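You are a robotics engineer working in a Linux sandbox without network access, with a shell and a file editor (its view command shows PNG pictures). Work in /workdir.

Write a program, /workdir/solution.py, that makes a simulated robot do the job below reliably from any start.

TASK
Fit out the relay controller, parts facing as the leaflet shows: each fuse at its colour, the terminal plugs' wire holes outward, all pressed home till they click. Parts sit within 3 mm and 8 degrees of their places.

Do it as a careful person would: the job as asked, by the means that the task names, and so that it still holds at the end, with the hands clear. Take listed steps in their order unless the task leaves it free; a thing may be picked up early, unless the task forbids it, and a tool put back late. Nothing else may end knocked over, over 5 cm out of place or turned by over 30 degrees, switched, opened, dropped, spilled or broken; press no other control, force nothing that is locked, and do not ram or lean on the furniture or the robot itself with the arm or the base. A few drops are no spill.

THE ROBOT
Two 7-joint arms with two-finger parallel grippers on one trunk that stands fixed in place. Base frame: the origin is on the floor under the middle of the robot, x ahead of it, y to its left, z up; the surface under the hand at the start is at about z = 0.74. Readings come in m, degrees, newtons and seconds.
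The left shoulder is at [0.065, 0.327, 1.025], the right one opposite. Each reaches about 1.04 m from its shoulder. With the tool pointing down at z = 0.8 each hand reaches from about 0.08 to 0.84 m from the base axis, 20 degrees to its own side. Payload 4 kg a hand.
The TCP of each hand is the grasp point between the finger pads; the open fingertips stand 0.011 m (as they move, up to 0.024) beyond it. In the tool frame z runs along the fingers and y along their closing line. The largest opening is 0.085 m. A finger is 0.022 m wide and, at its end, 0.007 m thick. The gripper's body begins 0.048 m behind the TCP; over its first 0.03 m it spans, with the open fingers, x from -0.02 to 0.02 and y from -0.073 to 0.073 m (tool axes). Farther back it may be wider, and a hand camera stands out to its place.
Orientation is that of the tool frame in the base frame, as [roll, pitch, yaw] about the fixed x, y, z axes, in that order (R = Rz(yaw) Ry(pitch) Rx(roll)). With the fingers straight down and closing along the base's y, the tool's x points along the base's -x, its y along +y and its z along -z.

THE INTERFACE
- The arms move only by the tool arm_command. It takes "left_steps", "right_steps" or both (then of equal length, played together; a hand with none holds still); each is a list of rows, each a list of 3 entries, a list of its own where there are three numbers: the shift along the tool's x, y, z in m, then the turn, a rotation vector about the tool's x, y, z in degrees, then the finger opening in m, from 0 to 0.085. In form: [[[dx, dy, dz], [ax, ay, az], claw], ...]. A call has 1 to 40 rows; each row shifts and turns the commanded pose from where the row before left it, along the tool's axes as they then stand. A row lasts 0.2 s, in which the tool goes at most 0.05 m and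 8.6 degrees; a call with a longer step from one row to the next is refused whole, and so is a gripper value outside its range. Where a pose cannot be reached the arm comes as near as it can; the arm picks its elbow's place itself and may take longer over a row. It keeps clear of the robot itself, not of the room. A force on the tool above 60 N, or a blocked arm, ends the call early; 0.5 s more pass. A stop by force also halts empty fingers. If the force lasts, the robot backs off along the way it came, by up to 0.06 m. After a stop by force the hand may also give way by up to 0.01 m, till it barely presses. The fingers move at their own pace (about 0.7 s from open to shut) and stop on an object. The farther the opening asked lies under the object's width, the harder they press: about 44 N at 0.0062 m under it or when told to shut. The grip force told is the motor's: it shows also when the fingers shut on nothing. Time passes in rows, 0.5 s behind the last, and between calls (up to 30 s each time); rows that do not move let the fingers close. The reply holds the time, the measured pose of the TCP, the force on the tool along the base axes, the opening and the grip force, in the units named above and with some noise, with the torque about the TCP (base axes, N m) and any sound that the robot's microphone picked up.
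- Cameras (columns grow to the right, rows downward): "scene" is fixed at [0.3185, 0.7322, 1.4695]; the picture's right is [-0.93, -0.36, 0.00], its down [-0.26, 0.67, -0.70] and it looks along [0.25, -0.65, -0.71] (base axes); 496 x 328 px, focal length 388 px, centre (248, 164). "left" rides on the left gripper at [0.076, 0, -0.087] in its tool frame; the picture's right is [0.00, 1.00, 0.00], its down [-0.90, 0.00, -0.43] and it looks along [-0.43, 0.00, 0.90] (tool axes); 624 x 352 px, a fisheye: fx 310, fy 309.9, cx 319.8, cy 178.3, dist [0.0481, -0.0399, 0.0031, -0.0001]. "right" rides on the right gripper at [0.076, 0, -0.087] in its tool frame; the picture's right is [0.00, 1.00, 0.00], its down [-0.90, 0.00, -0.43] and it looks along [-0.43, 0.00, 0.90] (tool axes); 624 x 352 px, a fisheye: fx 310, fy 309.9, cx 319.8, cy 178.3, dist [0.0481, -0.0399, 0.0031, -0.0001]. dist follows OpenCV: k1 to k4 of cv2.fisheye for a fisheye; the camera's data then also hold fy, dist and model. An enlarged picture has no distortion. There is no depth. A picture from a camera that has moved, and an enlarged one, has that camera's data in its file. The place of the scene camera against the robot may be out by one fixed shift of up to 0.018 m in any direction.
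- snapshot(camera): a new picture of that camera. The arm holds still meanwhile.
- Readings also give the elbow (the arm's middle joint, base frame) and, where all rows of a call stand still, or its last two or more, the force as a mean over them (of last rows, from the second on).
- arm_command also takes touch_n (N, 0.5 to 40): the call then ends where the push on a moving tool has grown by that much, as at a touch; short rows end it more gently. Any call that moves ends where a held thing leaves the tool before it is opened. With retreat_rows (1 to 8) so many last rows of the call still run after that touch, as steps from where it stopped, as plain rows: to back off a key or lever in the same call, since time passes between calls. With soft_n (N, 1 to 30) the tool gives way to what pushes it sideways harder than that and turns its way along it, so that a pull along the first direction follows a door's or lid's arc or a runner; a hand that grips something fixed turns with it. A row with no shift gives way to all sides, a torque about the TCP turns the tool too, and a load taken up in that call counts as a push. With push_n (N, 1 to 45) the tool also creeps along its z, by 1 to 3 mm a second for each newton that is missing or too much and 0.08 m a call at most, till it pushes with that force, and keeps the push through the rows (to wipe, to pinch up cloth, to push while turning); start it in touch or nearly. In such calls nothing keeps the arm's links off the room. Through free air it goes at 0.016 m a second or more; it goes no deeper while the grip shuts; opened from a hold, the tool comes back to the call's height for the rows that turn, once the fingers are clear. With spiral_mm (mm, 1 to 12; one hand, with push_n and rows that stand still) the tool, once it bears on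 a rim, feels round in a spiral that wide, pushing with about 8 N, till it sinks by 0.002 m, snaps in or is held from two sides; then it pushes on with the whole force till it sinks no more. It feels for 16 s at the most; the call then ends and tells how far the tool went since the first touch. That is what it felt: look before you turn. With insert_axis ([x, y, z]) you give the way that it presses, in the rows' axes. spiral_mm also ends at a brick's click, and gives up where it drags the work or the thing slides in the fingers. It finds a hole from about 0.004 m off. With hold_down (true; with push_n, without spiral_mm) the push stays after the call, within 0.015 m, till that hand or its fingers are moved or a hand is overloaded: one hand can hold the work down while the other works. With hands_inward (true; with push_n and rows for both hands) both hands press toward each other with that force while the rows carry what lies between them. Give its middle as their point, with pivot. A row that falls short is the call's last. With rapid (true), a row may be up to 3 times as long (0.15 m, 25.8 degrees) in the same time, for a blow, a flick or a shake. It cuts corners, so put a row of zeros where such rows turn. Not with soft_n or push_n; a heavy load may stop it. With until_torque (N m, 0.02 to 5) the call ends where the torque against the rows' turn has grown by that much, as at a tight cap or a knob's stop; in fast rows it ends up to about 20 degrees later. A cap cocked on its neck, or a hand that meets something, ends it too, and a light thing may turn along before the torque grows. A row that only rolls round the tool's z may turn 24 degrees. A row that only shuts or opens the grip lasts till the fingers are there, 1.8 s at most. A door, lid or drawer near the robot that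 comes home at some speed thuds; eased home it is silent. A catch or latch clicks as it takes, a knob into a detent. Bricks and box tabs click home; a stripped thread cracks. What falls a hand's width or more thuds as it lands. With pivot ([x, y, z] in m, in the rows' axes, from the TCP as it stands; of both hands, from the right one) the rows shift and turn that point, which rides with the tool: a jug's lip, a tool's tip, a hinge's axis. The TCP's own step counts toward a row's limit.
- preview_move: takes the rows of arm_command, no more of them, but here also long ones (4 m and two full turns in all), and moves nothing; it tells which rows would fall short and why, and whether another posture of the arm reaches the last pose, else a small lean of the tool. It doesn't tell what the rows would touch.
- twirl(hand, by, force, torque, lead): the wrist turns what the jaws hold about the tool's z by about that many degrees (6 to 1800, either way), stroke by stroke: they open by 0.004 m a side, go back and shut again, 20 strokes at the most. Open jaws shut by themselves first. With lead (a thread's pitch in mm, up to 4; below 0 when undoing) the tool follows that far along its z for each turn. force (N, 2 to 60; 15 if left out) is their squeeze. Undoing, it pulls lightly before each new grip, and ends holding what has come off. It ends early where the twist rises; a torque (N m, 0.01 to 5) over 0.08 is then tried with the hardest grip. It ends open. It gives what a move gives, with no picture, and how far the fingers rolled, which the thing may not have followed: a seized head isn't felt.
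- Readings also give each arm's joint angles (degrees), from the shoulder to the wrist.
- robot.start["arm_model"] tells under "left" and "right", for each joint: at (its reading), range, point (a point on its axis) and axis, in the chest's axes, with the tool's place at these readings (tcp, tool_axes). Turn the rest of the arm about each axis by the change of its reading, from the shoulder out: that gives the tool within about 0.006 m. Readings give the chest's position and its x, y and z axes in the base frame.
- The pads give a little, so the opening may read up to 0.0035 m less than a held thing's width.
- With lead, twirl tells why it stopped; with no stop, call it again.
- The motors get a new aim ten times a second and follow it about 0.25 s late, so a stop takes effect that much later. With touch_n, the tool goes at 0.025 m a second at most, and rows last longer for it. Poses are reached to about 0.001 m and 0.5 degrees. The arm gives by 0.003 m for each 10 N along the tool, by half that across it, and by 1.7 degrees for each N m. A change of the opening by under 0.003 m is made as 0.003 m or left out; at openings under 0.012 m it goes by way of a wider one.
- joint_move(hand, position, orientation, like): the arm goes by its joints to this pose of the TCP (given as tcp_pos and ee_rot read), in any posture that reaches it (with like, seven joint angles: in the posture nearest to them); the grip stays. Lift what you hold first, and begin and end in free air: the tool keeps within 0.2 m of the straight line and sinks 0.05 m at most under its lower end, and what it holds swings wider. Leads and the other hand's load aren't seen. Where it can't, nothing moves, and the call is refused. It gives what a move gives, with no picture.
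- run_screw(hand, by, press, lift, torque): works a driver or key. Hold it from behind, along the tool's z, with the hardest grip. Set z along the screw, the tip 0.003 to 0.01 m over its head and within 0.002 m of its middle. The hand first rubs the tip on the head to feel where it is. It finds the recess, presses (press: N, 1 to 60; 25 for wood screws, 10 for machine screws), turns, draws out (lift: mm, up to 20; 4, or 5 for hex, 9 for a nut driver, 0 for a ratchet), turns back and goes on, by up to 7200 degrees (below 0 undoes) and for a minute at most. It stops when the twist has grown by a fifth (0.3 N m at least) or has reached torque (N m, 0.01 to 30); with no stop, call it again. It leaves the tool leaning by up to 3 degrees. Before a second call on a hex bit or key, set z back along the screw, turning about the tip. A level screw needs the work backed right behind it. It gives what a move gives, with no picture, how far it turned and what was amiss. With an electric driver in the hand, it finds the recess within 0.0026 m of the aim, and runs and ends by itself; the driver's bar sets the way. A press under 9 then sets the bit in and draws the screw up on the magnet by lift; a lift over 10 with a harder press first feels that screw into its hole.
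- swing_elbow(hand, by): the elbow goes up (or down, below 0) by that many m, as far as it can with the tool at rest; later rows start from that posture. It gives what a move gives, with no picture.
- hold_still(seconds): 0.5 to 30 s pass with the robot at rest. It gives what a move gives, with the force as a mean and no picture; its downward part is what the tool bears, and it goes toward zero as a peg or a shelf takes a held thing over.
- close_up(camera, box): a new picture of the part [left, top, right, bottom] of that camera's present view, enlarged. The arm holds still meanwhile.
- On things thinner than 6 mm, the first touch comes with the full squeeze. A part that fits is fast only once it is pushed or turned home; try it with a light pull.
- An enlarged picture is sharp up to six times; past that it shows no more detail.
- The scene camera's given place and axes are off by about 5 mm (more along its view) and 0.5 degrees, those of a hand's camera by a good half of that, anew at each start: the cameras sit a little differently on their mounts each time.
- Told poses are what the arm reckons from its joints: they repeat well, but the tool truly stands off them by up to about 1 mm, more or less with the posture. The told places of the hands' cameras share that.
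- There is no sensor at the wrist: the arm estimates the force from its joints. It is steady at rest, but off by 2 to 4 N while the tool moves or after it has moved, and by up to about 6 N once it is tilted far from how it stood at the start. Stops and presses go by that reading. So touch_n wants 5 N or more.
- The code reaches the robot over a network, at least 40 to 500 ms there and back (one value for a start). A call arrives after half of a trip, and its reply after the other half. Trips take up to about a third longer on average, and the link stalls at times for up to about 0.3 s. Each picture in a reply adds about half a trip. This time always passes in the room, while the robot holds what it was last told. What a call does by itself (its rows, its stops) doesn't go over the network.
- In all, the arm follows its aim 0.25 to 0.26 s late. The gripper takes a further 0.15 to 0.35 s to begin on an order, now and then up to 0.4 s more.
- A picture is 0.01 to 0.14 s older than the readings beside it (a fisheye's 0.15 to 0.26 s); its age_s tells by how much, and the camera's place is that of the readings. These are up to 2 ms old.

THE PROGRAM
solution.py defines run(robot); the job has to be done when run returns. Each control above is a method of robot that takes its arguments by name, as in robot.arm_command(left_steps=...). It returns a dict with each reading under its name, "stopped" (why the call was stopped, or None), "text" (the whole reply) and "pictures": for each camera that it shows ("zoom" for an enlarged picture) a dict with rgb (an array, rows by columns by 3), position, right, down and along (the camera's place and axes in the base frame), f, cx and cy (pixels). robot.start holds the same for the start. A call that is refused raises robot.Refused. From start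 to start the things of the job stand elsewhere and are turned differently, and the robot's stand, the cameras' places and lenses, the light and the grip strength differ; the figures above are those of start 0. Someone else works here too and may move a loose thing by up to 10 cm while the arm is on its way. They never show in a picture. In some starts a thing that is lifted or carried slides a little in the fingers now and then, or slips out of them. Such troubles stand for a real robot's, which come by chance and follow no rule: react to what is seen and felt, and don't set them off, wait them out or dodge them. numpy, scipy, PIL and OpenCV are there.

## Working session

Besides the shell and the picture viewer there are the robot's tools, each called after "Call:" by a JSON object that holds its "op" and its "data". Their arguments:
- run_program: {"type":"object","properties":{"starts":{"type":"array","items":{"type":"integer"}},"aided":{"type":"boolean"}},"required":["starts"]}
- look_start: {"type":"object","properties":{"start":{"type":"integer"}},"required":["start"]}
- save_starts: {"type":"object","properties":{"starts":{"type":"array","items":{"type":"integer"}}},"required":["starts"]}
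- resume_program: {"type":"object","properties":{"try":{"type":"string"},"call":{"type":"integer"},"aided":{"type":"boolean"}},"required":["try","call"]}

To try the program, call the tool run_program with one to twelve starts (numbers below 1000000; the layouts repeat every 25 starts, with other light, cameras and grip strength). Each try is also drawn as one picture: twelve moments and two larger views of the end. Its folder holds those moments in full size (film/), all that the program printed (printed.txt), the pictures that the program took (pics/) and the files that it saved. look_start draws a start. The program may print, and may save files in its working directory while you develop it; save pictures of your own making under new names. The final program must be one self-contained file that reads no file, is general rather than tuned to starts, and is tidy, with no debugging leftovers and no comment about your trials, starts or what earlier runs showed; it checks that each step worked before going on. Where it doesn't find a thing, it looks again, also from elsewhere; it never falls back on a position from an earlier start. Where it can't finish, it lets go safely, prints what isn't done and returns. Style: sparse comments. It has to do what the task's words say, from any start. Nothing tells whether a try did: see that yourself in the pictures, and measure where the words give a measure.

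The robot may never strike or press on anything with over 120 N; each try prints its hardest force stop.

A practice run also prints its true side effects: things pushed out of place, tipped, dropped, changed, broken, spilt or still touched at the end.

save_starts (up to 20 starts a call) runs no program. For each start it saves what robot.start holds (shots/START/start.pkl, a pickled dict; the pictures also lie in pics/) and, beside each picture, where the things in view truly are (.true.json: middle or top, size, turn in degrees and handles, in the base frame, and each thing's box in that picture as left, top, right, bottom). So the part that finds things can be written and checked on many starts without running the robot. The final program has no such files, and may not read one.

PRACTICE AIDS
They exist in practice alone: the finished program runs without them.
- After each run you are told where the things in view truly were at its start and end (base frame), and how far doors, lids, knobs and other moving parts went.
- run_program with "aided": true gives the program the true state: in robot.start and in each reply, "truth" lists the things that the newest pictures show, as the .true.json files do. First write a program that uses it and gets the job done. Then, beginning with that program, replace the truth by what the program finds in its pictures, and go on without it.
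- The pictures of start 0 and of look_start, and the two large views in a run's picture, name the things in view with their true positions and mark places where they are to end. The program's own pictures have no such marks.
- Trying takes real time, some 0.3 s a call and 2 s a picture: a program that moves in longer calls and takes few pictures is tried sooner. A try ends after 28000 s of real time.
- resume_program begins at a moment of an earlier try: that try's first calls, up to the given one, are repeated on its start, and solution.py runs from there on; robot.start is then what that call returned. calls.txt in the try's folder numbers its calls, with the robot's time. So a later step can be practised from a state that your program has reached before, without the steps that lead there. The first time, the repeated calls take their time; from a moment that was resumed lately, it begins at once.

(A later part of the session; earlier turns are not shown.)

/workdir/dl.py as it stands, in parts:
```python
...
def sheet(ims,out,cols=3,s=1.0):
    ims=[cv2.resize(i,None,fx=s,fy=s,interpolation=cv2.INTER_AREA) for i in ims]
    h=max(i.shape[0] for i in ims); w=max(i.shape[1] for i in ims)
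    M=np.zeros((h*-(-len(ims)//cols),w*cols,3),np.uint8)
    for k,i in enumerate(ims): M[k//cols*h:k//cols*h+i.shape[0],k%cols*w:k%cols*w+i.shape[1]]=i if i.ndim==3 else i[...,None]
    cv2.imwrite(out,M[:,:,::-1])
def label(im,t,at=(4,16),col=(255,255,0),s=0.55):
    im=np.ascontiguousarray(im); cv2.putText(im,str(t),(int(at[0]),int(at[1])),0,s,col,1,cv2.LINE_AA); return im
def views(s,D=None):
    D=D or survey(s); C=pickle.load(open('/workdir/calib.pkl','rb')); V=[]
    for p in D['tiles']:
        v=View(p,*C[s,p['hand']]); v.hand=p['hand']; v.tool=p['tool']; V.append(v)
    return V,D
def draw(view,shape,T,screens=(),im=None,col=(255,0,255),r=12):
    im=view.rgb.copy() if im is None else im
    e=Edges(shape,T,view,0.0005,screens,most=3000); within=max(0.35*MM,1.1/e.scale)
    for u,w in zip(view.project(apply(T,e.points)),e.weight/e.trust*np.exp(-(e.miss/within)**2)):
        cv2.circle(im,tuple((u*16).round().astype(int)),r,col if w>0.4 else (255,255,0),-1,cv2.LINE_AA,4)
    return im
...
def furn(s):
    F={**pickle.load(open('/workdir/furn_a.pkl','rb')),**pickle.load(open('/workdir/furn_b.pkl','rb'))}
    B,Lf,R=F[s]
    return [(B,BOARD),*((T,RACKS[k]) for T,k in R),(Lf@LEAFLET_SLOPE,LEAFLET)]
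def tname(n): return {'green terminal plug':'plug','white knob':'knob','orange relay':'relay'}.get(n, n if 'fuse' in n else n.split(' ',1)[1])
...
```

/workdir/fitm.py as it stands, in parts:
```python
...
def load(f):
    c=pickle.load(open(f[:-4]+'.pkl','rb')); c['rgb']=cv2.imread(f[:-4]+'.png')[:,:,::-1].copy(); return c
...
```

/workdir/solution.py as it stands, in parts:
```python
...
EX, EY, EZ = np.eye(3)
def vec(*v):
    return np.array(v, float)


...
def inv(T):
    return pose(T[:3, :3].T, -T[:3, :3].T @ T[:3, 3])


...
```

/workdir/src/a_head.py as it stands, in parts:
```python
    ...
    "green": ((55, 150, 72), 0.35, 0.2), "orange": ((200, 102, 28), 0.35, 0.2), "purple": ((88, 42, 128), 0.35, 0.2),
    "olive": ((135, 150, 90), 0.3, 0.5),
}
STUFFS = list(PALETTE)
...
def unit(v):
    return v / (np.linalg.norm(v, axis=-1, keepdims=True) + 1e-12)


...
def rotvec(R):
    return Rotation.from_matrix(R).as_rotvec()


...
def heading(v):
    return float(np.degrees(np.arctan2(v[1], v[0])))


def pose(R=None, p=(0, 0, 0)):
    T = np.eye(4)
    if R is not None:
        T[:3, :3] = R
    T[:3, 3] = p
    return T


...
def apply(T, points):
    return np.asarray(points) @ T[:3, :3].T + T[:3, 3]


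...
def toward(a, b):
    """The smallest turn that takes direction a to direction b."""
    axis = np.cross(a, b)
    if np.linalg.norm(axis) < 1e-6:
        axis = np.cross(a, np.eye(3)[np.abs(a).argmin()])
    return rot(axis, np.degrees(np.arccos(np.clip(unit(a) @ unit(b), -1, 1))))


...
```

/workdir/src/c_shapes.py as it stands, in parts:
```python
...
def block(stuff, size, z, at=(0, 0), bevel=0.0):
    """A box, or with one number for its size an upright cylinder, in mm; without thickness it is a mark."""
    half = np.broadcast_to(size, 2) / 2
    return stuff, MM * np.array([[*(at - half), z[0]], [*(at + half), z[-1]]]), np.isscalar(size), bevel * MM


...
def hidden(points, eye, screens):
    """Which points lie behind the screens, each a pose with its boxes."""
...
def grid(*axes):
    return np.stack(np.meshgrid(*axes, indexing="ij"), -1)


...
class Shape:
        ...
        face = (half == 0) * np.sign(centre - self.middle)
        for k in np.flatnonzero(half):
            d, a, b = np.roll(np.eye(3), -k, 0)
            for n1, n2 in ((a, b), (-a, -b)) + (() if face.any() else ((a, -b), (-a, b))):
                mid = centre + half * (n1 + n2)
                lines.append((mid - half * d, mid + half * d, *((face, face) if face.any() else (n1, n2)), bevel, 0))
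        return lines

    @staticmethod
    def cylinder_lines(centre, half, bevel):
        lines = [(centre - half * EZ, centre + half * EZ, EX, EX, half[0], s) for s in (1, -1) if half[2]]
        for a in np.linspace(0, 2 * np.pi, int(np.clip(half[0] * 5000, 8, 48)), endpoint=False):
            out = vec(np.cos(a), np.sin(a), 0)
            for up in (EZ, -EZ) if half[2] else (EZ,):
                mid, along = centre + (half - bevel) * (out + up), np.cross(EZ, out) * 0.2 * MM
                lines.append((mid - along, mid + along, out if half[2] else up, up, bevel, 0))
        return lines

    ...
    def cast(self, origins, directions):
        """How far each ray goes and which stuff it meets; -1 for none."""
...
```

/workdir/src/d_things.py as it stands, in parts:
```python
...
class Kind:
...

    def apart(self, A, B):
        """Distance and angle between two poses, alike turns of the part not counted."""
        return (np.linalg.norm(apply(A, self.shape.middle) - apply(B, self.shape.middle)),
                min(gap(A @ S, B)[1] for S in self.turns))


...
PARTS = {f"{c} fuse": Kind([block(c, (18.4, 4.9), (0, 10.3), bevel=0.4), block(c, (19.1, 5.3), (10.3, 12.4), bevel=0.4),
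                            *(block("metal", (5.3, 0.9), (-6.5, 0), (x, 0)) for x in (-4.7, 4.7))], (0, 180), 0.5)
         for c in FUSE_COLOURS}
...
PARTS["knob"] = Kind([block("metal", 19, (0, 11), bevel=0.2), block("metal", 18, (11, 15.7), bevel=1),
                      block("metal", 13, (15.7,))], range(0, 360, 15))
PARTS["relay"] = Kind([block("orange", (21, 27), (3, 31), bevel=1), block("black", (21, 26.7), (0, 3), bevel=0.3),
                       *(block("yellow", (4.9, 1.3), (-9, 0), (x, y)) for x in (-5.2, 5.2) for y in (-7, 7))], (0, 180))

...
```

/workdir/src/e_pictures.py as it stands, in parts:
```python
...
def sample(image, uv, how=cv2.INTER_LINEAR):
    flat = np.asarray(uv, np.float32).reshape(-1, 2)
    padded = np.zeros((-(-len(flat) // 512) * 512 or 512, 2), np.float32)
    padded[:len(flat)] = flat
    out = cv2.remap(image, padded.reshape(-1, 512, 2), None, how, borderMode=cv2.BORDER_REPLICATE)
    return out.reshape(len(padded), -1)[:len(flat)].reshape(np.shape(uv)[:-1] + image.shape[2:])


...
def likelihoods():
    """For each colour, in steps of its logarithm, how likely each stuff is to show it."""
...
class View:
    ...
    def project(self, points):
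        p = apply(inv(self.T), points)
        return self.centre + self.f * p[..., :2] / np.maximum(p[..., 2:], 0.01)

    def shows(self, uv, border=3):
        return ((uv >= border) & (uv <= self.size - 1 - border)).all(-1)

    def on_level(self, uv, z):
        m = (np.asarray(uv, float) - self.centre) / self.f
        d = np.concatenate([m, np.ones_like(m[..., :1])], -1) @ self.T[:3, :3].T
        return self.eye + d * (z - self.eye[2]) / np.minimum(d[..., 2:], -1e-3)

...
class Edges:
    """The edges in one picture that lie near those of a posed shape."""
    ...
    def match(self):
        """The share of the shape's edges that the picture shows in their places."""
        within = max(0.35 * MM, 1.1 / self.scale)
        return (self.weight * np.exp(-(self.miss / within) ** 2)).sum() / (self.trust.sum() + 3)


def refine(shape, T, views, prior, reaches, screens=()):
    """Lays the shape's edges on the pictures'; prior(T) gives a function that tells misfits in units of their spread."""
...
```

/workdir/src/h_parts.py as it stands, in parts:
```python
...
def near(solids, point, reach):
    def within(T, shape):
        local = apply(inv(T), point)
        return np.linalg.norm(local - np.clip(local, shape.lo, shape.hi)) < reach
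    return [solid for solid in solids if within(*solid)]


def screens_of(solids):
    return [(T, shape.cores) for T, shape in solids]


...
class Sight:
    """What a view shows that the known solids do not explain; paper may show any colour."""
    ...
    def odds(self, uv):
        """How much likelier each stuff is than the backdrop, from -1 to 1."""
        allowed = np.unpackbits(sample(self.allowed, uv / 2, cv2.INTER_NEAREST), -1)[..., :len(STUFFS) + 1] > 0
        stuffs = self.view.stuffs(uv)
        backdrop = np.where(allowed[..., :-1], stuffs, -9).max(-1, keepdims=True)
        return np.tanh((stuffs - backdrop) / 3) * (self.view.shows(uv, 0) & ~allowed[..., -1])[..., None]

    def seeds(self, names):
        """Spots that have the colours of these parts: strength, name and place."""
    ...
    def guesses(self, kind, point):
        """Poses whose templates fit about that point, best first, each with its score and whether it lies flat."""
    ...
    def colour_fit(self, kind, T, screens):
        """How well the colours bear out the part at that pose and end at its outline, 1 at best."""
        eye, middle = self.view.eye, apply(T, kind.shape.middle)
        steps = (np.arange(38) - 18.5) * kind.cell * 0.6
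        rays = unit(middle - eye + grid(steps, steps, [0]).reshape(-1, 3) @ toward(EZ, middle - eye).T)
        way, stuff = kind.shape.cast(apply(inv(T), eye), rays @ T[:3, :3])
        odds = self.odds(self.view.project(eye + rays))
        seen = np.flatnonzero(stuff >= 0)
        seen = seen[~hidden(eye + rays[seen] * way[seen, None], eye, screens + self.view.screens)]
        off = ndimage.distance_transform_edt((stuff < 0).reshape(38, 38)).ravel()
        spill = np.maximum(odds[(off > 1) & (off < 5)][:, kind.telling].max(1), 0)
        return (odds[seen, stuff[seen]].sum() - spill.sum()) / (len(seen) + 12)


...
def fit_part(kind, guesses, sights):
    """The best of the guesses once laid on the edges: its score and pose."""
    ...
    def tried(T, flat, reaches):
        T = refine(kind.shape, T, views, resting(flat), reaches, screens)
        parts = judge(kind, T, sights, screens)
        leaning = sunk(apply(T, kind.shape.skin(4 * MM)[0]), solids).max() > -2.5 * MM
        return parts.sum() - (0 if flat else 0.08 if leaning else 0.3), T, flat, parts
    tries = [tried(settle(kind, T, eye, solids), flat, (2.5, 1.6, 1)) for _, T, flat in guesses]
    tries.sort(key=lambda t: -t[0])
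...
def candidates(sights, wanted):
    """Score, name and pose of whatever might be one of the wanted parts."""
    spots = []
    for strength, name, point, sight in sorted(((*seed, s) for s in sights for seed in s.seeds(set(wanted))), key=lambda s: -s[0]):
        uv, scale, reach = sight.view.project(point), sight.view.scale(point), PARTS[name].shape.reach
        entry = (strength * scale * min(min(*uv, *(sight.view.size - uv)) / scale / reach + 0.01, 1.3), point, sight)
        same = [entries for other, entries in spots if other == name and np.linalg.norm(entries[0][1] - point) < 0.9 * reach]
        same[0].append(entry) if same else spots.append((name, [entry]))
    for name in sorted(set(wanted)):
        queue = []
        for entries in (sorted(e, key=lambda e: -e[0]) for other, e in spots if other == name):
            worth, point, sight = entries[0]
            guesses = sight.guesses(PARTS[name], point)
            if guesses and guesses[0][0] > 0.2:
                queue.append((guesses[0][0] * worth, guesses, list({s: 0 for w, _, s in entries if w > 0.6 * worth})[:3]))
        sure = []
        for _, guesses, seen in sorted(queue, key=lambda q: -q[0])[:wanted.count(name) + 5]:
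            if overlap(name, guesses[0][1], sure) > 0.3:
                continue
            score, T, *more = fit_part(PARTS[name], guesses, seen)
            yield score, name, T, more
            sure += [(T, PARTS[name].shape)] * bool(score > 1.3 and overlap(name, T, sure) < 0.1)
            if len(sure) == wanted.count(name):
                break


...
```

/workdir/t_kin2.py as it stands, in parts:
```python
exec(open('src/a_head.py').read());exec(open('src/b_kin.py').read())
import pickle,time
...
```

View /workdir/v/c.png

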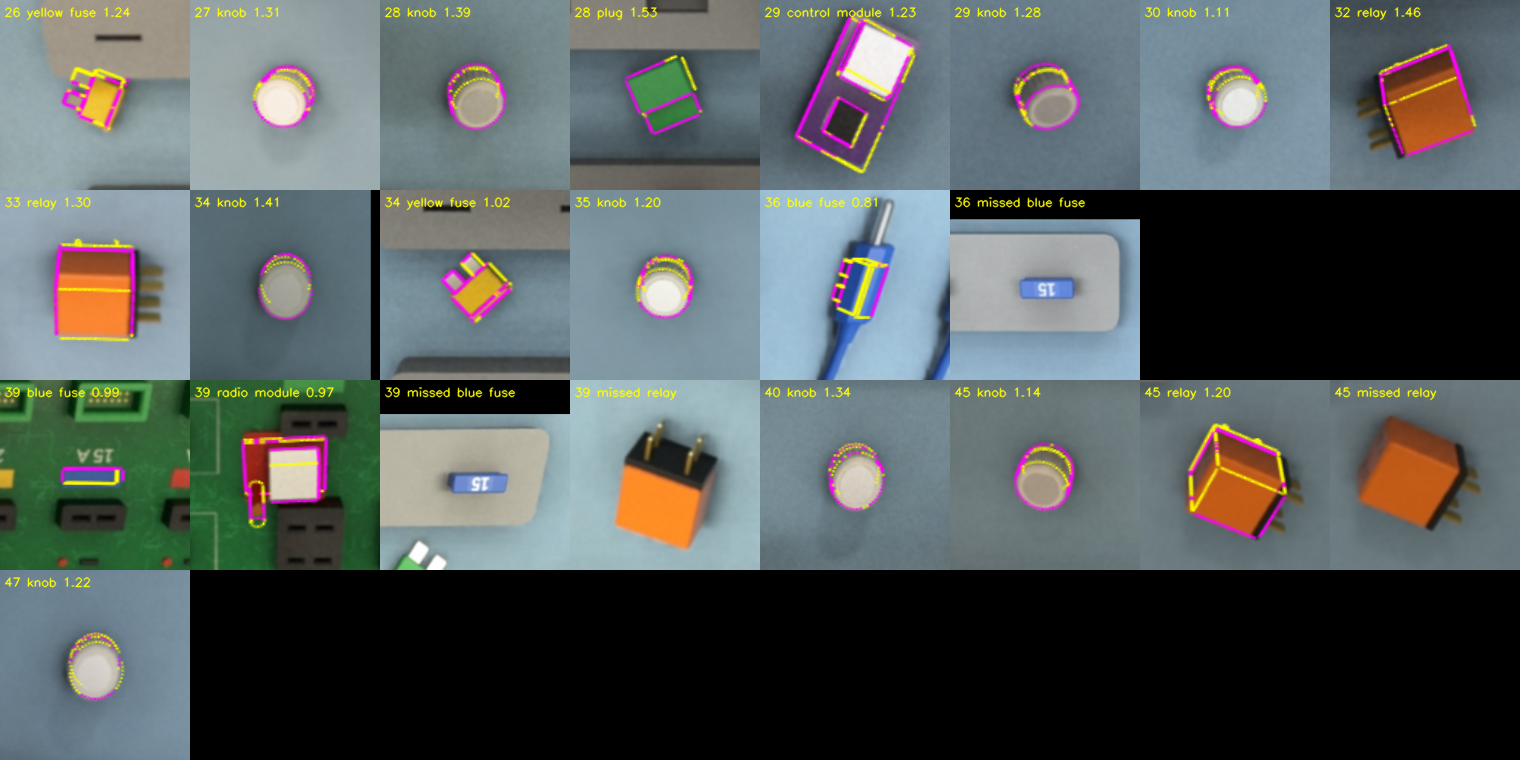

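```bash
cd /workdir && cat > t9.py <<'EOF'
from dl import *
F={**pickle.load(open('found_a.pkl','rb')),**pickle.load(open('found_b.pkl','rb'))}
from collections import defaultdict
X=defaultdict(list); rng=np.random.default_rng(0)
for s in F:
    V,D=views(s); S=furn(s)
    for name,score,T,flat,parts,ok in F[s]:
        k=PARTS[name]; c=apply(T,k.shape.middle); tr=min(D['truth'],key=lambda t:np.linalg.norm(t['centre']-c))
        if not(ok and tname(tr['name'])==name and np.linalg.norm(c-tr['centre'])<0.004): continue
        for v in V:
            if not v.shows(v.project(c),50): continue
            T2=refine(k.shape,T,[v],lambda T0:lambda T:np.r_[rotvec(T0[:3,:3].T@T[:3,:3])/0.001,(T[2,3]-T0[2,3])/1e-5],(2.5,1.5,1))
            if Edges(k.shape,T2,v,0.0008).match()<0.45: continue
            steps=(np.arange(60)-29.5)*k.cell*0.33
            rays=unit(c-v.eye+grid(steps,steps,[0]).reshape(-1,3)@toward(EZ,c-v.eye).T)
            way,st=k.shape.cast(apply(inv(T2),v.eye),rays@T2[:3,:3])
            hid=hidden(v.eye+rays*np.minimum(way,1)[:,None],v.eye,screens_of(near(S,c,0.04)))
            rgb=sample(v.rgb,v.project(v.eye+rays))*v.gain
            for j in [*k.stuffs,-1]:
                m=ndimage.binary_erosion((st==j).reshape(60,60),iterations=1 if j>=0 else 3).ravel()&~hid
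                if m.any(): X[(name,STUFFS[j]) if j>=0 else ('all','mat')].append(rgb[rng.choice(np.flatnonzero(m),min(m.sum(),30 if j>=0 else 5))])
    for T,sh in S[:-1]:
        for v in V:
            uv=rng.uniform(0,623,(600,2)); rays=unit(v.on_level(uv,TABLE)-v.eye)
            way,st=sh.cast(apply(inv(T),v.eye),rays@T[:3,:3])
            for j in set(st)-{-1}: X['board' if sh is BOARD else 'rack',STUFFS[j]].append((sample(v.rgb,uv[st==j])*v.gain)[:20])
X={k:np.vstack(v) for k,v in X.items()}; pickle.dump(X,open('colours.pkl','wb'))
EOF
OMP_NUM_THREADS=2 python3 t9.py; cat > t10.py <<'EOF'
from dl import *
X=pickle.load(open('colours.pkl','rb')); ims=[]
for (n,st),x in sorted(X.items(),key=lambda e:e[0][::-1]):
    t=np.log(x+12); u=(t[:,0]-t[:,2])/np.sqrt(2); w=(2*t[:,1]-t[:,0]-t[:,2])/np.sqrt(6)
    im=np.full((200,260,3),255,np.uint8); cv2.line(im,(0,100),(260,100),(200,200,200)); cv2.line(im,(130,0),(130,200),(200,200,200))
    for a,b,c in list(zip(u,w,x))[::1+len(x)//2500]: cv2.circle(im,(int(130+a*80),int(100-b*80)),1,tuple(int(q) for q in np.clip(c,0,255)),-1)
    i=np.clip((t-LEVELS[0])/(LEVELS[1]-LEVELS[0])+.5,0,47).astype(int); ll=likelihoods()[i@(48*48,48,1)]
    k=STUFFS.index(st) if st in STUFFS else 0; od=np.tanh((ll[:,k]-ll[:,0])/3)
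    print(f'{n:15s}{st:9s}',len(x),np.median(x,0).round(),'light',np.exp(np.percentile(t.mean(1),[5,50,95])).round(),'ll',ll[:,k].mean().round(1),'odds',np.percentile(od,[10,50]).round(2))
    ims.append(label(im,f'{n} {st}',col=(0,0,0),s=0.45))
sheet(ims,'v/a.png',7)
EOF
python3 t10.py
```

```text
board          black     2018 [44. 46. 40.] light [20. 55. 79.] ll 3.5 odds [-0.    0.89]
control module black     1440 [40. 38. 37.] light [35. 50. 74.] ll 5.8 odds [0.9  0.95]
display module black     1470 [31. 33. 35.] light [28. 45. 80.] ll 3.2 odds [-0.46  0.8 ]
plug           black     56 [35. 54. 34.] light [47. 53. 75.] ll -1.0 odds [-0.06 -0.01]
rack           black     1058 [75. 71. 64.] light [ 47.  82. 134.] ll 4.6 odds [-0.    0.82]
radio module   black     23 [13. 11. 10.] light [21. 23. 29.] ll 3.4 odds [0.42 0.9 ]
relay          black     2897 [38. 37. 35.] light [32. 49. 72.] ll 4.0 odds [-0.01  0.87]
blue fuse      blue      1020 [ 54.  84. 147.] light [ 69. 101. 134.] ll 4.6 odds [0.87 0.96]
display module blue      1428 [ 39.  65. 117.] light [ 54.  79. 184.] ll 4.3 odds [-0.37  0.96]
board          green     433 [ 54. 119.  64.] light [ 34.  87. 126.] ll 4.0 odds [0.72 0.96]
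green fuse     green     1410 [ 62. 148.  76.] light [ 64. 101. 164.] ll 4.7 odds [0.87 0.97]
plug           green     6030 [ 68. 156.  82.] light [ 62. 108. 148.] ll 4.7 odds [0.91 0.97]
board          grey      3314 [125. 126. 121.] light [ 48. 136. 185.] ll 5.8 odds [0.02 0.81]
rack           grey      7980 [132. 129. 124.] light [ 78. 140. 185.] ll 6.3 odds [0.01 0.9 ]
board          laminate  3883 [45. 98. 57.] light [ 52.  76. 136.] ll 4.1 odds [0.42 0.95]
all            mat       3555 [114. 135. 147.] light [101. 143. 190.] ll 6.4 odds [0. 0.]
blue fuse      metal     900 [145. 140. 130.] light [118. 149. 250.] ll 5.4 odds [0.56 0.85]
board          metal     74 [102. 109.  95.] light [ 41. 112. 228.] ll 3.4 odds [-0.01  0.76]
control module metal     1440 [168. 164. 157.] light [ 85. 175. 259.] ll 5.7 odds [-0.04  0.88]
display module metal     1139 [181. 176. 164.] light [113. 185. 232.] ll 5.8 odds [0.8  0.88]
green fuse     metal     870 [166. 164. 149.] light [119. 171. 266.] ll 5.4 odds [0.61 0.85]
knob           metal     1290 [165. 160. 150.] light [ 99. 170. 255.] ll 6.2 odds [0.56 0.87]
plug           metal     1015 [152. 166. 145.] light [ 91. 166. 246.] ll 3.8 odds [-0.84  0.55]
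radio module   metal     1200 [186. 182. 174.] light [ 86. 192. 262.] ll 5.5 odds [0.01 0.88]
red fuse       metal     870 [155. 148. 134.] light [118. 158. 259.] ll 5.0 odds [0.53 0.86]
yellow fuse    metal     1470 [152. 147. 131.] light [108. 154. 258.] ll 4.9 odds [0.49 0.84]
display module olive     1468 [137. 147.  92.] light [107. 135. 172.] ll 5.9 odds [0.97 0.98]
radio module   orange    1133 [111.  55.  32.] light [ 33.  71. 169.] ll 1.7 odds [0.03 0.76]
relay          orange    4380 [192.  98.  37.] light [ 65. 102. 140.] ll 3.9 odds [0.84 0.95]
board          paper     201 [ 98. 109.  67.] light [ 79. 109. 145.] ll -1.2 odds [-0.08  0.  ]
control module purple    1440 [ 91.  56. 117.] light [ 70.  97. 188.] ll 4.5 odds [0.89 0.96]
radio module   red       1200 [134.  40.  32.] light [ 47.  70. 154.] ll 3.9 odds [0.85 0.95]
red fuse       red       1530 [174.  58.  50.] light [ 58.  92. 148.] ll 4.0 odds [0.89 0.95]
relay          yellow    2239 [88. 80. 46.] light [ 48.  81. 129.] ll 1.7 odds [0.32 0.76]
yellow fuse    yellow    1710 [208. 174.  51.] light [ 82. 135. 192.] ll 3.9 odds [0.89 0.95]
```

View /workdir/v/a.png

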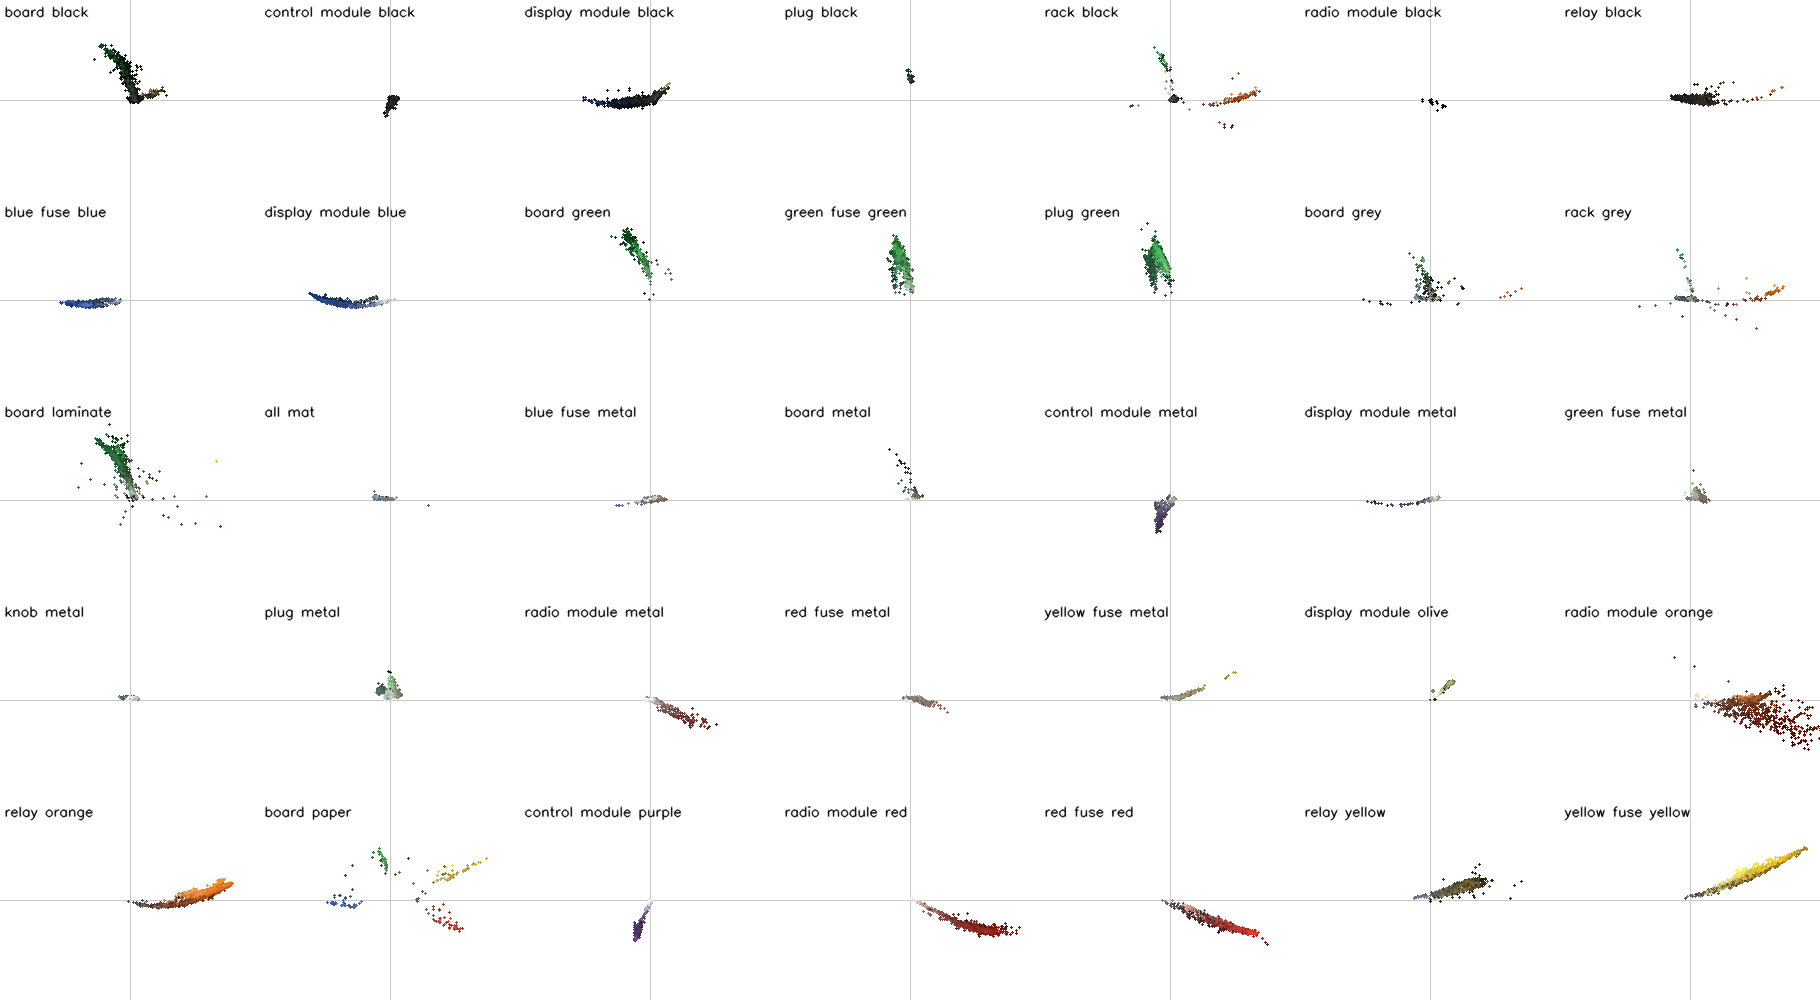

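```bash
cd /workdir && cat > t11.py <<'EOF'
from dl import *
for s,name,P in ((36,'blue fuse',(0.63,0.227,0.754)),(39,'blue fuse',(0.63,0.327,0.754)),(39,'relay',(0.763,0.107,0.75))):
    V,D=views(s); S=furn(s); P=vec(*P); k=PARTS[name]
    for i,v in enumerate(V):
        if not v.shows(v.project(P)): continue
        si=Sight(v,S); sd=[x for x in si.seeds([name]) if np.linalg.norm(x[2]-P)<0.02]
        g=si.guesses(k,P)
        print(s,name,i,v.project(P).round(),[round(x[0],2) for x in sd],[round(x[0],2) for x in g], g and fit_part(k,g,[si])[::3])
    print(S[-1][0][:3,3],heading(S[-1][0][:3,0]))
EOF
python3 t11.py; python3 - <<'EOF'
import glob,cv2,numpy as np,pickle
ims=[]
for f in sorted(glob.glob('/workdir/runs/007_start*/z_*part.pkl')):
    c=pickle.load(open(f,'rb')); d=None
    for t in c['truth'] or []:
        if t['name']=='white knob':
            b=t.get('box')
            p=np.array(t['centre'])-c['position']; u=c['cx']+c['f']*(p@c['right'])/(p@c['along']); v=c['cy']+c['f']*(p@c['down'])/(p@c['along'])
            if 200<u<420 and 200<v<420: ims.append(cv2.imread(f[:-3]+'png')[int(v)-150:int(v)+150,int(u)-150:int(u)+150]); print(f,c['f']/(p@c['along'])/1000)
cv2.imwrite('/workdir/v/a.png',np.hstack(ims[:6]))
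EOF
```

```text
36 blue fuse 2 [510. 486.] [np.float32(0.75)] [np.float64(0.46), np.float64(0.44), np.float64(0.43), np.float64(0.38), np.float64(0.31)] (np.float64(1.412132308665123), array([0.57, 0.84]))
36 blue fuse 3 [ 27. 486.] [np.float32(0.74)] [np.float64(0.45), np.float64(0.43), np.float64(0.42), np.float64(0.38), np.float64(0.3)] (np.float64(1.4019384074588683), array([0.56, 0.84]))
36 blue fuse 4 [491.  59.] [np.float32(0.55), np.float32(0.57)] [np.float64(0.2), np.float64(0.19), np.float64(0.18), np.float64(0.15), np.float64(0.14)] (np.float64(1.1960787998260711), array([0.43, 0.76]))
36 blue fuse 5 [ 7. 60.] [np.float32(0.69)] [np.float64(0.1), np.float64(0.1), np.float64(0.09), np.float64(0.09), np.float64(0.08), np.float64(0.08)] (np.float64(1.0411855357747997), array([0.2 , 0.84]))
36 blue fuse 15 [611. 489.] [np.float32(0.65)] [np.float64(0.27), np.float64(0.27), np.float64(0.26), np.float64(0.26), np.float64(0.25), np.float64(0.23), np.float64(0.22)] (np.float64(1.1089575067578654), array([0.36, 0.75]))
[ 0.8  -0.11  0.74] -89.9999999998854
39 blue fuse 3 [208. 495.] [np.float32(0.71)] [np.float64(0.4), np.float64(0.39), np.float64(0.39), np.float64(0.32), np.float64(0.28)] (np.float64(1.0890008905204394), array([0.42, 0.67]))
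39 blue fuse 5 [266.  57.] [np.float32(0.59), np.float32(0.53)] [np.float64(0.16), np.float64(0.15), np.float64(0.14), np.float64(0.14), np.float64(0.12)] (np.float64(1.024215863614065), array([0.31, 0.79]))
[0.83 0.01 0.74] -93.9999999998817
39 relay 4 [286. 356.] [np.float32(0.89)] [np.float64(0.59), np.float64(0.57), np.float64(0.51), np.float64(0.46), np.float64(0.45), np.float64(0.44), np.float64(0.43)] (np.float64(1.2746547647652828), array([0.73, 0.84]))
39 relay 13 [420. 348.] [np.float32(0.89)] [np.float64(0.78), np.float64(0.77), np.float64(0.77), np.float64(0.76), np.float64(0.69), np.float64(0.63), np.float64(0.63)] (np.float64(1.3325443400203), array([0.74, 0.59]))
[0.83 0.01 0.74] -93.9999999998817
/workdir/runs/007_start1/z_001_part.pkl 4.64687613029128
/workdir/runs/007_start10/z_019_part.pkl 5.063982512545962
/workdir/runs/007_start14/z_014_part.pkl 3.801099227308896
/workdir/runs/007_start19/z_018_part.pkl 4.920919692176952
/workdir/runs/007_start2/z_019_part.pkl 4.778322567761281
/workdir/runs/007_start3/z_019_part.pkl 4.661576148935177
```

View /workdir/v/a.png

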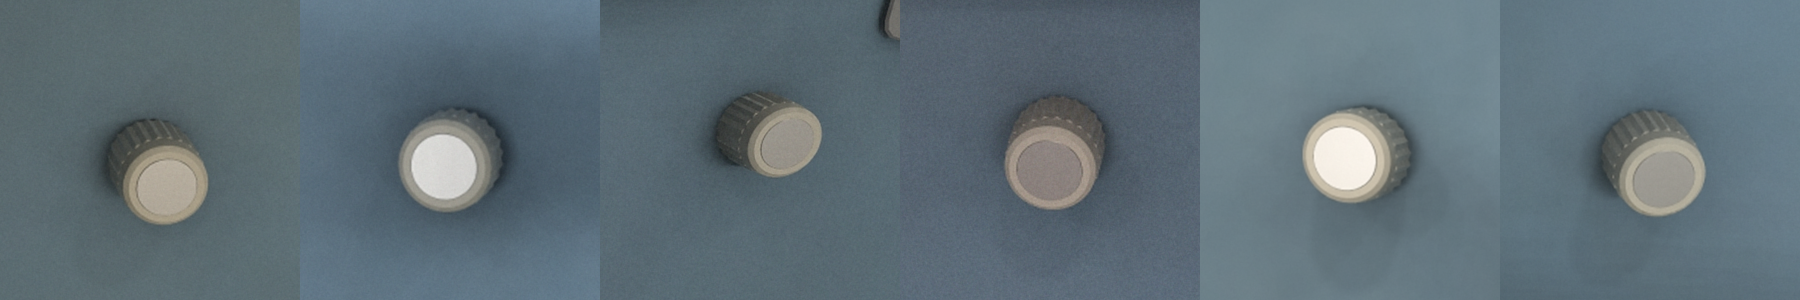

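```bash
cd /workdir && python3 - <<'EOF'
s=open('src/a_head.py').read()
s=s.replace('''    "olive": ((135, 150, 90), 0.3, 0.5),
''','''    "olive": ((135, 150, 90), 0.3, 0.5), "brass": ((105, 88, 42), 0.45, 0.3),
''')
open('src/a_head.py','w').write(s)
s=open('src/d_things.py').read()
s=s.replace('block("yellow", (4.9, 1.3)','block("brass", (4.9, 1.3)')
s=s.replace('''block("metal", 13, (15.7,))], range''','''block("metal", 13, (15.7,)), block("black", 6.5, (0,))], range''')
open('src/d_things.py','w').write(s)
s=open('src/c_shapes.py').read()
s=s.replace('''    @staticmethod
    def cylinder_lines(centre, half, bevel):''','''    def cylinder_lines(self, centre, half, bevel):''')
s=s.replace("for up in (EZ, -EZ) if half[2] else (EZ,):","for up in (EZ, -EZ) if half[2] else (EZ * np.sign(centre - self.middle),):")
open('src/c_shapes.py','w').write(s)
s=open('src/h_parts.py').read()
s=s.replace('''        spill = np.maximum(odds[(off > 1) & (off < 5)][:, kind.telling].max(1), 0)
''','''        around = np.maximum(odds[(off > 1) & (off < 5)], 0)
        spill = np.maximum(around[:, kind.telling].max(1), 0.6 * around[:, kind.stuffs].max(1))
''')
s=s.replace('''        return parts.sum() - (0 if flat else 0.08 if leaning else 0.3), T, flat, parts
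''','''        return parts.sum() - (0.08 * (not flat) if leaning else 0.3 * (not flat) + kind.unrest(T)), T, flat, parts
''')
s=s.replace("guesses[0][0] > 0.2:","guesses[0][0] > 0.1:").replace("queue.append((guesses[0][0] * worth,","queue.append((np.sqrt(guesses[0][0]) * worth,").replace("wanted.count(name) + 5]","wanted.count(name) + 7]")
s=s.replace("entry = (strength * scale * min(","entry = (strength ** 2 * scale * min(").replace("w > 0.6 * worth","w > 0.45 * worth")
open('src/h_parts.py','w').write(s)
s=open('src/d_things.py').read()
s=s.replace('''    def apart(self, A, B):''','''    def unrest(self, T):
        """How unlikely the part is to lie that way on a bare table: high, or on its head."""
        def height(up):
            return self.shape.middle @ up - (self.hull @ up).min()
        return 15 * (height(T[2, :3]) - min(map(height, self.rests))) + 0.08 * (T[2, 2] < -0.5)

    def apart(self, A, B):''')
open('src/d_things.py','w').write(s)
EOF
python3 - <<'EOF'
import sys; sys.path.insert(0,'/workdir')
from dl import *
for n in ('control module','display module','radio module','relay','plug','red fuse'):
    k=PARTS[n]; print(n,[(round(np.degrees(np.arccos(u[2]))),round(heading(u)),round(k.unrest(pose(toward(u,EZ))),2)) for u in k.rests])
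EOF
export OMP_NUM_THREADS=1; (python3 t8.py a $(seq 25 36) > a.txt &  python3 t8.py b $(seq 37 48) > b.txt; wait); cat a.txt b.txt; python3 -c "
import cv2,numpy as np
a,b=cv2.imread('v/a.png'),cv2.imread('v/b.png'); cv2.imwrite('v/c.png',np.vstack([a,b]))"
```

```text
control module [(0, 0, np.float64(0.0)), (117, 90, np.float64(0.06)), (104, 0, np.float64(0.23)), (117, -90, np.float64(0.06)), (180, -180, np.float64(0.08)), (42, 90, np.float64(0.0)), (31, 0, np.float64(0.06)), (42, -90, np.float64(0.0))]
display module [(0, 0, np.float64(0.0)), (180, 0, np.float64(0.08)), (104, 90, np.float64(0.08)), (39, 90, np.float64(0.01)), (39, -90, np.float64(0.01)), (104, -180, np.float64(0.22)), (104, 0, np.float64(0.22))]
radio module [(0, 0, np.float64(0.08)), (148, 90, np.float64(0.08)), (120, -71, np.float64(0.15)), (98, -90, np.float64(0.07)), (153, 0, np.float64(0.08)), (95, -180, np.float64(0.09)), (61, 0, np.float64(0.1)), (116, 90, np.float64(0.03)), (110, 0, np.float64(0.06)), (42, 90, np.float64(0.07)), (42, -90, np.float64(0.07)), (61, 180, np.float64(0.1))]
relay [(0, 0, np.float64(0.14)), (90, 90, np.float64(0.05)), (90, -90, np.float64(0.05)), (180, 0, np.float64(0.22)), (90, 0, np.float64(0.0)), (90, 180, np.float64(0.0))]
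plug [(0, 0, np.float64(0.07)), (90, 90, np.float64(-0.0)), (90, 180, np.float64(0.06)), (90, 0, np.float64(0.06)), (90, -90, np.float64(-0.0)), (180, 0, np.float64(0.15))]
red fuse [(0, 0, np.float64(0.1)), (90, 90, np.float64(0.0)), (88, -180, np.float64(0.1)), (88, 0, np.float64(0.1)), (89, -90, np.float64(0.0)), (180, -180, np.float64(0.18))]
== 25 11.6 16 50 low [1.05 1.15 1.15] false 0.72
 26 + yellow fuse     1.23 [0.69 0.61] 0 [605. 119. 745.] 97 | yellow fuse [-1.2  0.9  2.6] 87
== 26 9.8 16 39 low [1.09 1.18 1.23] false 0.97
== 27 7.5 16 23 low [1.24 1.41 1.41] false 0.48
 28 + plug            1.53 [0.89 0.72] 0 [540. 226. 749.] 99 | plug [ 1.5 -0.5  2.7] 90
== 28 7.5 16 28 low [0.89 0.91 1.04] false 0.8
 29 + control module  1.17 [0.63 0.6 ] 1 [ 542. -394.  753.] 31 | control module [ 1.  -2.   4.1] 0
 29 + knob            1.13 [0.7  0.45] 1 [ 812. -294.  749.] 90 | knob [ 0.  -0.9  1.3] 0
== 29 10.2 16 43 low [1.13 1.17 1.24] false 0.89
== 30 6.5 16 27 low [1.09 1.18 1.26] false 0.76
== 31 8.2 16 26 low [0.99 1.28 1.33] false 0.52
== 32 8.2 16 23 low [1.12 1.3  1.3 ] false 0.45
== 33 9.8 16 45 low [0.96 1.04 1.18] false 0.87
 34 + yellow fuse     0.98 [0.76 0.56] 0 [611. 189. 747.] 84 | yellow fuse [-1.2  0.3  4.9] 87
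  34 missed blue display module [0.465, 0.065, 0.749] 38
== 34 11.5 15 41 low [0.98 1.09 1.16] false 0.86
== 35 10.5 16 47 low [0.8  0.95 0.98] false 0.91
== 36 10.2 16 50 low [1.04 1.11 1.22] false 0.78
== 37 8.2 16 25 low [1.09 1.17 1.23] false 0.58
== 38 7.2 16 21 low [1.2  1.28 1.29] false 0.59
 39 + blue fuse       0.99 [0.53 0.55] 0 [581.  35. 758.] 35 | radio module [-38.3  90.5  -0.7] 0
 39 + radio module    0.97 [0.41 0.63] 0 [616. -55. 762.] 24 | radio module [-2.6 -0.2  2.6] 0
  39 missed blue fuse [0.63, 0.327, 0.754] 0
  39 missed orange relay [0.763, 0.107, 0.75] 90
== 39 11.7 15 51 low [0.87 0.97 1.13] false 0.99
== 40 7.3 16 20 low [1.21 1.32 1.32] false 0.53
== 41 8.9 16 24 low [1.2  1.4  1.41] false 0.46
 42 + display module  0.84 [0.42 0.41] 1 [ 648. -195.  753.] 0 | display module [-1.8  0.4  2. ] 10
== 42 9.3 16 40 low [0.84 1.02 1.17] false 0.97
== 43 8.1 16 28 low [1.07 1.09 1.15] false 0.34
  44 missed yellow fuse [0.683, 0.168, 0.742] 87
== 44 9.8 15 34 low [0.76 0.94 1.05] false 0.98
== 45 10.2 16 36 low [1.12 1.15 1.26] false 0.78
== 46 8.8 16 34 low [1.05 1.12 1.16] false 0.5
== 47 12.1 16 51 low [1.03 1.11 1.21] false 0.86
  48 missed blue display module [0.481, -0.282, 0.749] 0
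== 48 11.5 15 46 low [0.85 1.16 1.19] false 1.06
```

View /workdir/v/c.png

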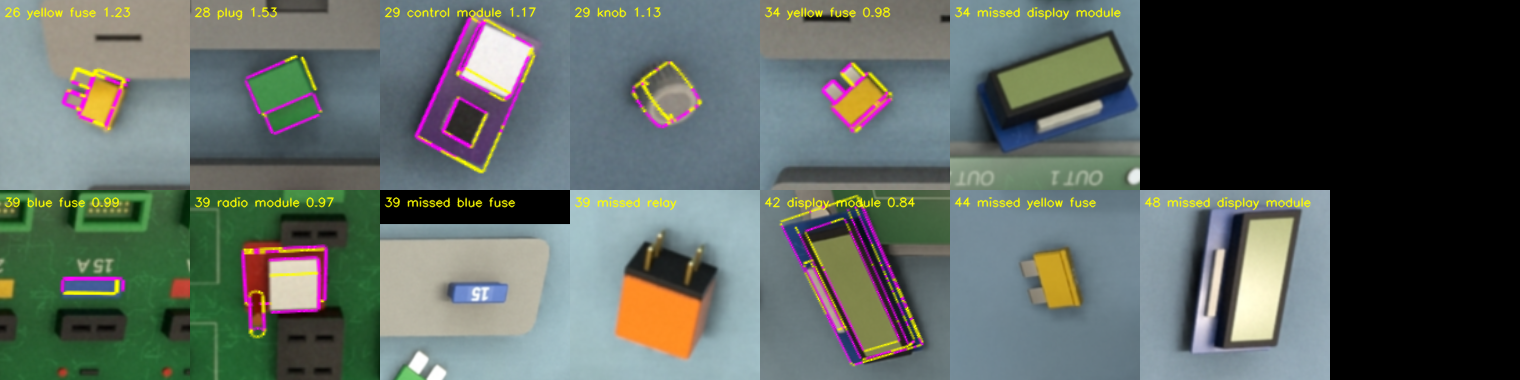

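```bash
cd /workdir && cat > t11.py <<'EOF'
from dl import *
F={**pickle.load(open('found_a.pkl','rb')),**pickle.load(open('found_b.pkl','rb'))}
ims=[]
for s,name,P in ((34,'display module',(0.465,0.065,0.749)),(48,'display module',(0.481,-0.282,0.749)),(44,'yellow fuse',(0.683,0.168,0.742)),(39,'relay',(0.763,0.107,0.75)),(39,'blue fuse',(.581,.035,.753))):
    V,D=views(s); S=furn(s); P=vec(*P); k=PARTS[name]
    print([(f[0],round(f[1],2),f[4],f[5]) for f in F[s] if np.linalg.norm(f[2][:3,3]-P)<0.03])
    for i,v in enumerate(V):
        if not v.shows(v.project(P)): continue
        si=Sight(v,S); sd=[x for x in si.seeds([name]) if np.linalg.norm(x[2]-P)<0.025]
        g=si.guesses(k,P); r=g and fit_part(k,g,[si])
        print(s,name,i,v.project(P).round(),np.array([x[0] for x in sd]),np.array([x[0] for x in g]), r and (r[0].round(2),r[3],(apply(r[1],k.shape.middle)-P)*1000))
        if name=='blue fuse': ims.append(draw(v,BOARD,S[0][0]))
sheet(ims,'v/a.png',3)
EOF
python3 t11.py
```

```text
[('display module', np.float64(0.71), array([0.38, 0.34]), False), ('relay', np.float64(0.25), array([0.  , 0.25]), False), ('yellow fuse', np.float64(0.58), array([0.26, 0.32]), False), ('yellow fuse', np.float64(0.24), array([0.1 , 0.15]), False), ('display module', np.float64(0.71), array([0.38, 0.34]), False)]
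34 display module 0 [242. 525.] [0.82] [0.65 0.6  0.52 0.45] (np.float64(1.25), array([0.59, 0.67]), array([ 0.11, -0.28,  0.7 ]))
34 display module 2 [156. 164.] [0.72] [0.66 0.57 0.54 0.48] (np.float64(1.38), array([0.71, 0.68]), array([-0.07,  0.36,  0.82]))
34 display module 15 [388. 162.] [0.67] [0.77 0.69 0.65 0.57 0.54] (np.float64(1.34), array([0.7 , 0.65]), array([1.  , 3.35, 0.65]))
34 display module 17 [321. 527.] [0.82] [0.66 0.6  0.57 0.41] (np.float64(1.12), array([0.58, 0.55]), array([1.15, 3.66, 0.61]))
[('display module', np.float64(0.69), array([0.36, 0.33]), False), ('relay', np.float64(0.05), array([-0.07,  0.17]), False), ('blue fuse', np.float64(0.5), array([0.12, 0.38]), False), ('knob', np.float64(0.47), array([0.29, 0.2 ]), False), ('blue fuse', np.float64(0.38), array([0.19, 0.37]), False), ('blue fuse', np.float64(0.33), array([-0.01,  0.34]), False), ('knob', np.float64(0.33), array([0.12, 0.23]), False), ('blue fuse', np.float64(0.18), array([0.  , 0.28]), False), ('display module', np.float64(0.69), array([0.36, 0.33]), False)]
48 display module 7 [331. 547.] [0.81] [0.67 0.62 0.54 0.47] (np.float64(1.04), array([0.47, 0.57]), array([-4.49,  0.46,  0.26]))
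48 display module 9 [401. 186.] [0.65] [0.44 0.44 0.42 0.41 0.36 0.27] (np.float64(1.13), array([0.38, 0.75]), array([-1.31,  1.5 ,  0.2 ]))
48 display module 14 [103. 186.] [0.68] [0.56 0.56 0.56 0.55 0.53] (np.float64(1.05), array([0.63, 0.42]), array([-0.63,  1.01,  0.1 ]))
48 display module 16 [199. 544.] [0.86] [0.48 0.47 0.46 0.44 0.36 0.3 ] (np.float64(1.24), array([0.56, 0.68]), array([-2.27,  2.64,  0.05]))
[('yellow fuse', np.float64(0.55), array([0.25, 0.3 ]), False), ('yellow fuse', np.float64(0.55), array([0.25, 0.3 ]), False)]
44 yellow fuse 2 [414. 560.] [0.93] [1.02 1.01 0.96 0.77 0.74 0.73 0.72] (np.float64(1.38), array([0.73, 0.64]), array([-3.47,  3.08,  0.64]))
44 yellow fuse 4 [369. 186.] [0.75] [1.1  1.09 1.06 0.77 0.77 0.7  0.69] (np.float64(1.52), array([0.81, 0.71]), array([-2.  ,  2.38,  0.5 ]))
44 yellow fuse 13 [602. 192.] [0.62] [0.96 0.95 0.92 0.81 0.8  0.71 0.7 ] (np.float64(1.47), array([0.77, 0.7 ]), array([ 1.39, -1.  ,  0.32]))
44 yellow fuse 15 [473. 560.] [0.94] [0.97 0.94 0.94 0.72 0.71 0.69 0.68] (np.float64(1.23), array([0.73, 0.51]), array([ 0.51, -0.86,  0.63]))
[('relay', np.float64(0.69), array([0.39, 0.29]), False), ('radio module', np.float64(0.2), array([0.  , 0.28]), False), ('knob', np.float64(0.36), array([0.1 , 0.28]), False), ('knob', np.float64(0.35), array([0.09, 0.28]), False), ('yellow fuse', np.float64(0.34), array([0.03, 0.31]), False), ('yellow fuse', np.float64(0.33), array([0.24, 0.09]), False), ('relay', np.float64(0.69), array([0.39, 0.29]), False)]
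39 relay 4 [286. 356.] [0.89] [0.61 0.58 0.52 0.47 0.46 0.44 0.44] (np.float64(1.24), array([0.66, 0.58]), array([1.74, 0.75, 0.35]))
39 relay 13 [420. 348.] [0.89] [0.81 0.81 0.8  0.79 0.69 0.63 0.63] (np.float64(1.36), array([0.77, 0.59]), array([-3.7 , -0.78,  0.25]))
[('blue fuse', np.float64(0.99), array([0.53, 0.55]), True)]
39 blue fuse 2 [150. 410.] [] [] []
39 blue fuse 15 [284. 402.] [0.42] [0.25 0.24 0.21 0.17] (np.float64(0.75), array([0.39, 0.43]), array([ 2.84, -0.51,  1.73]))
```

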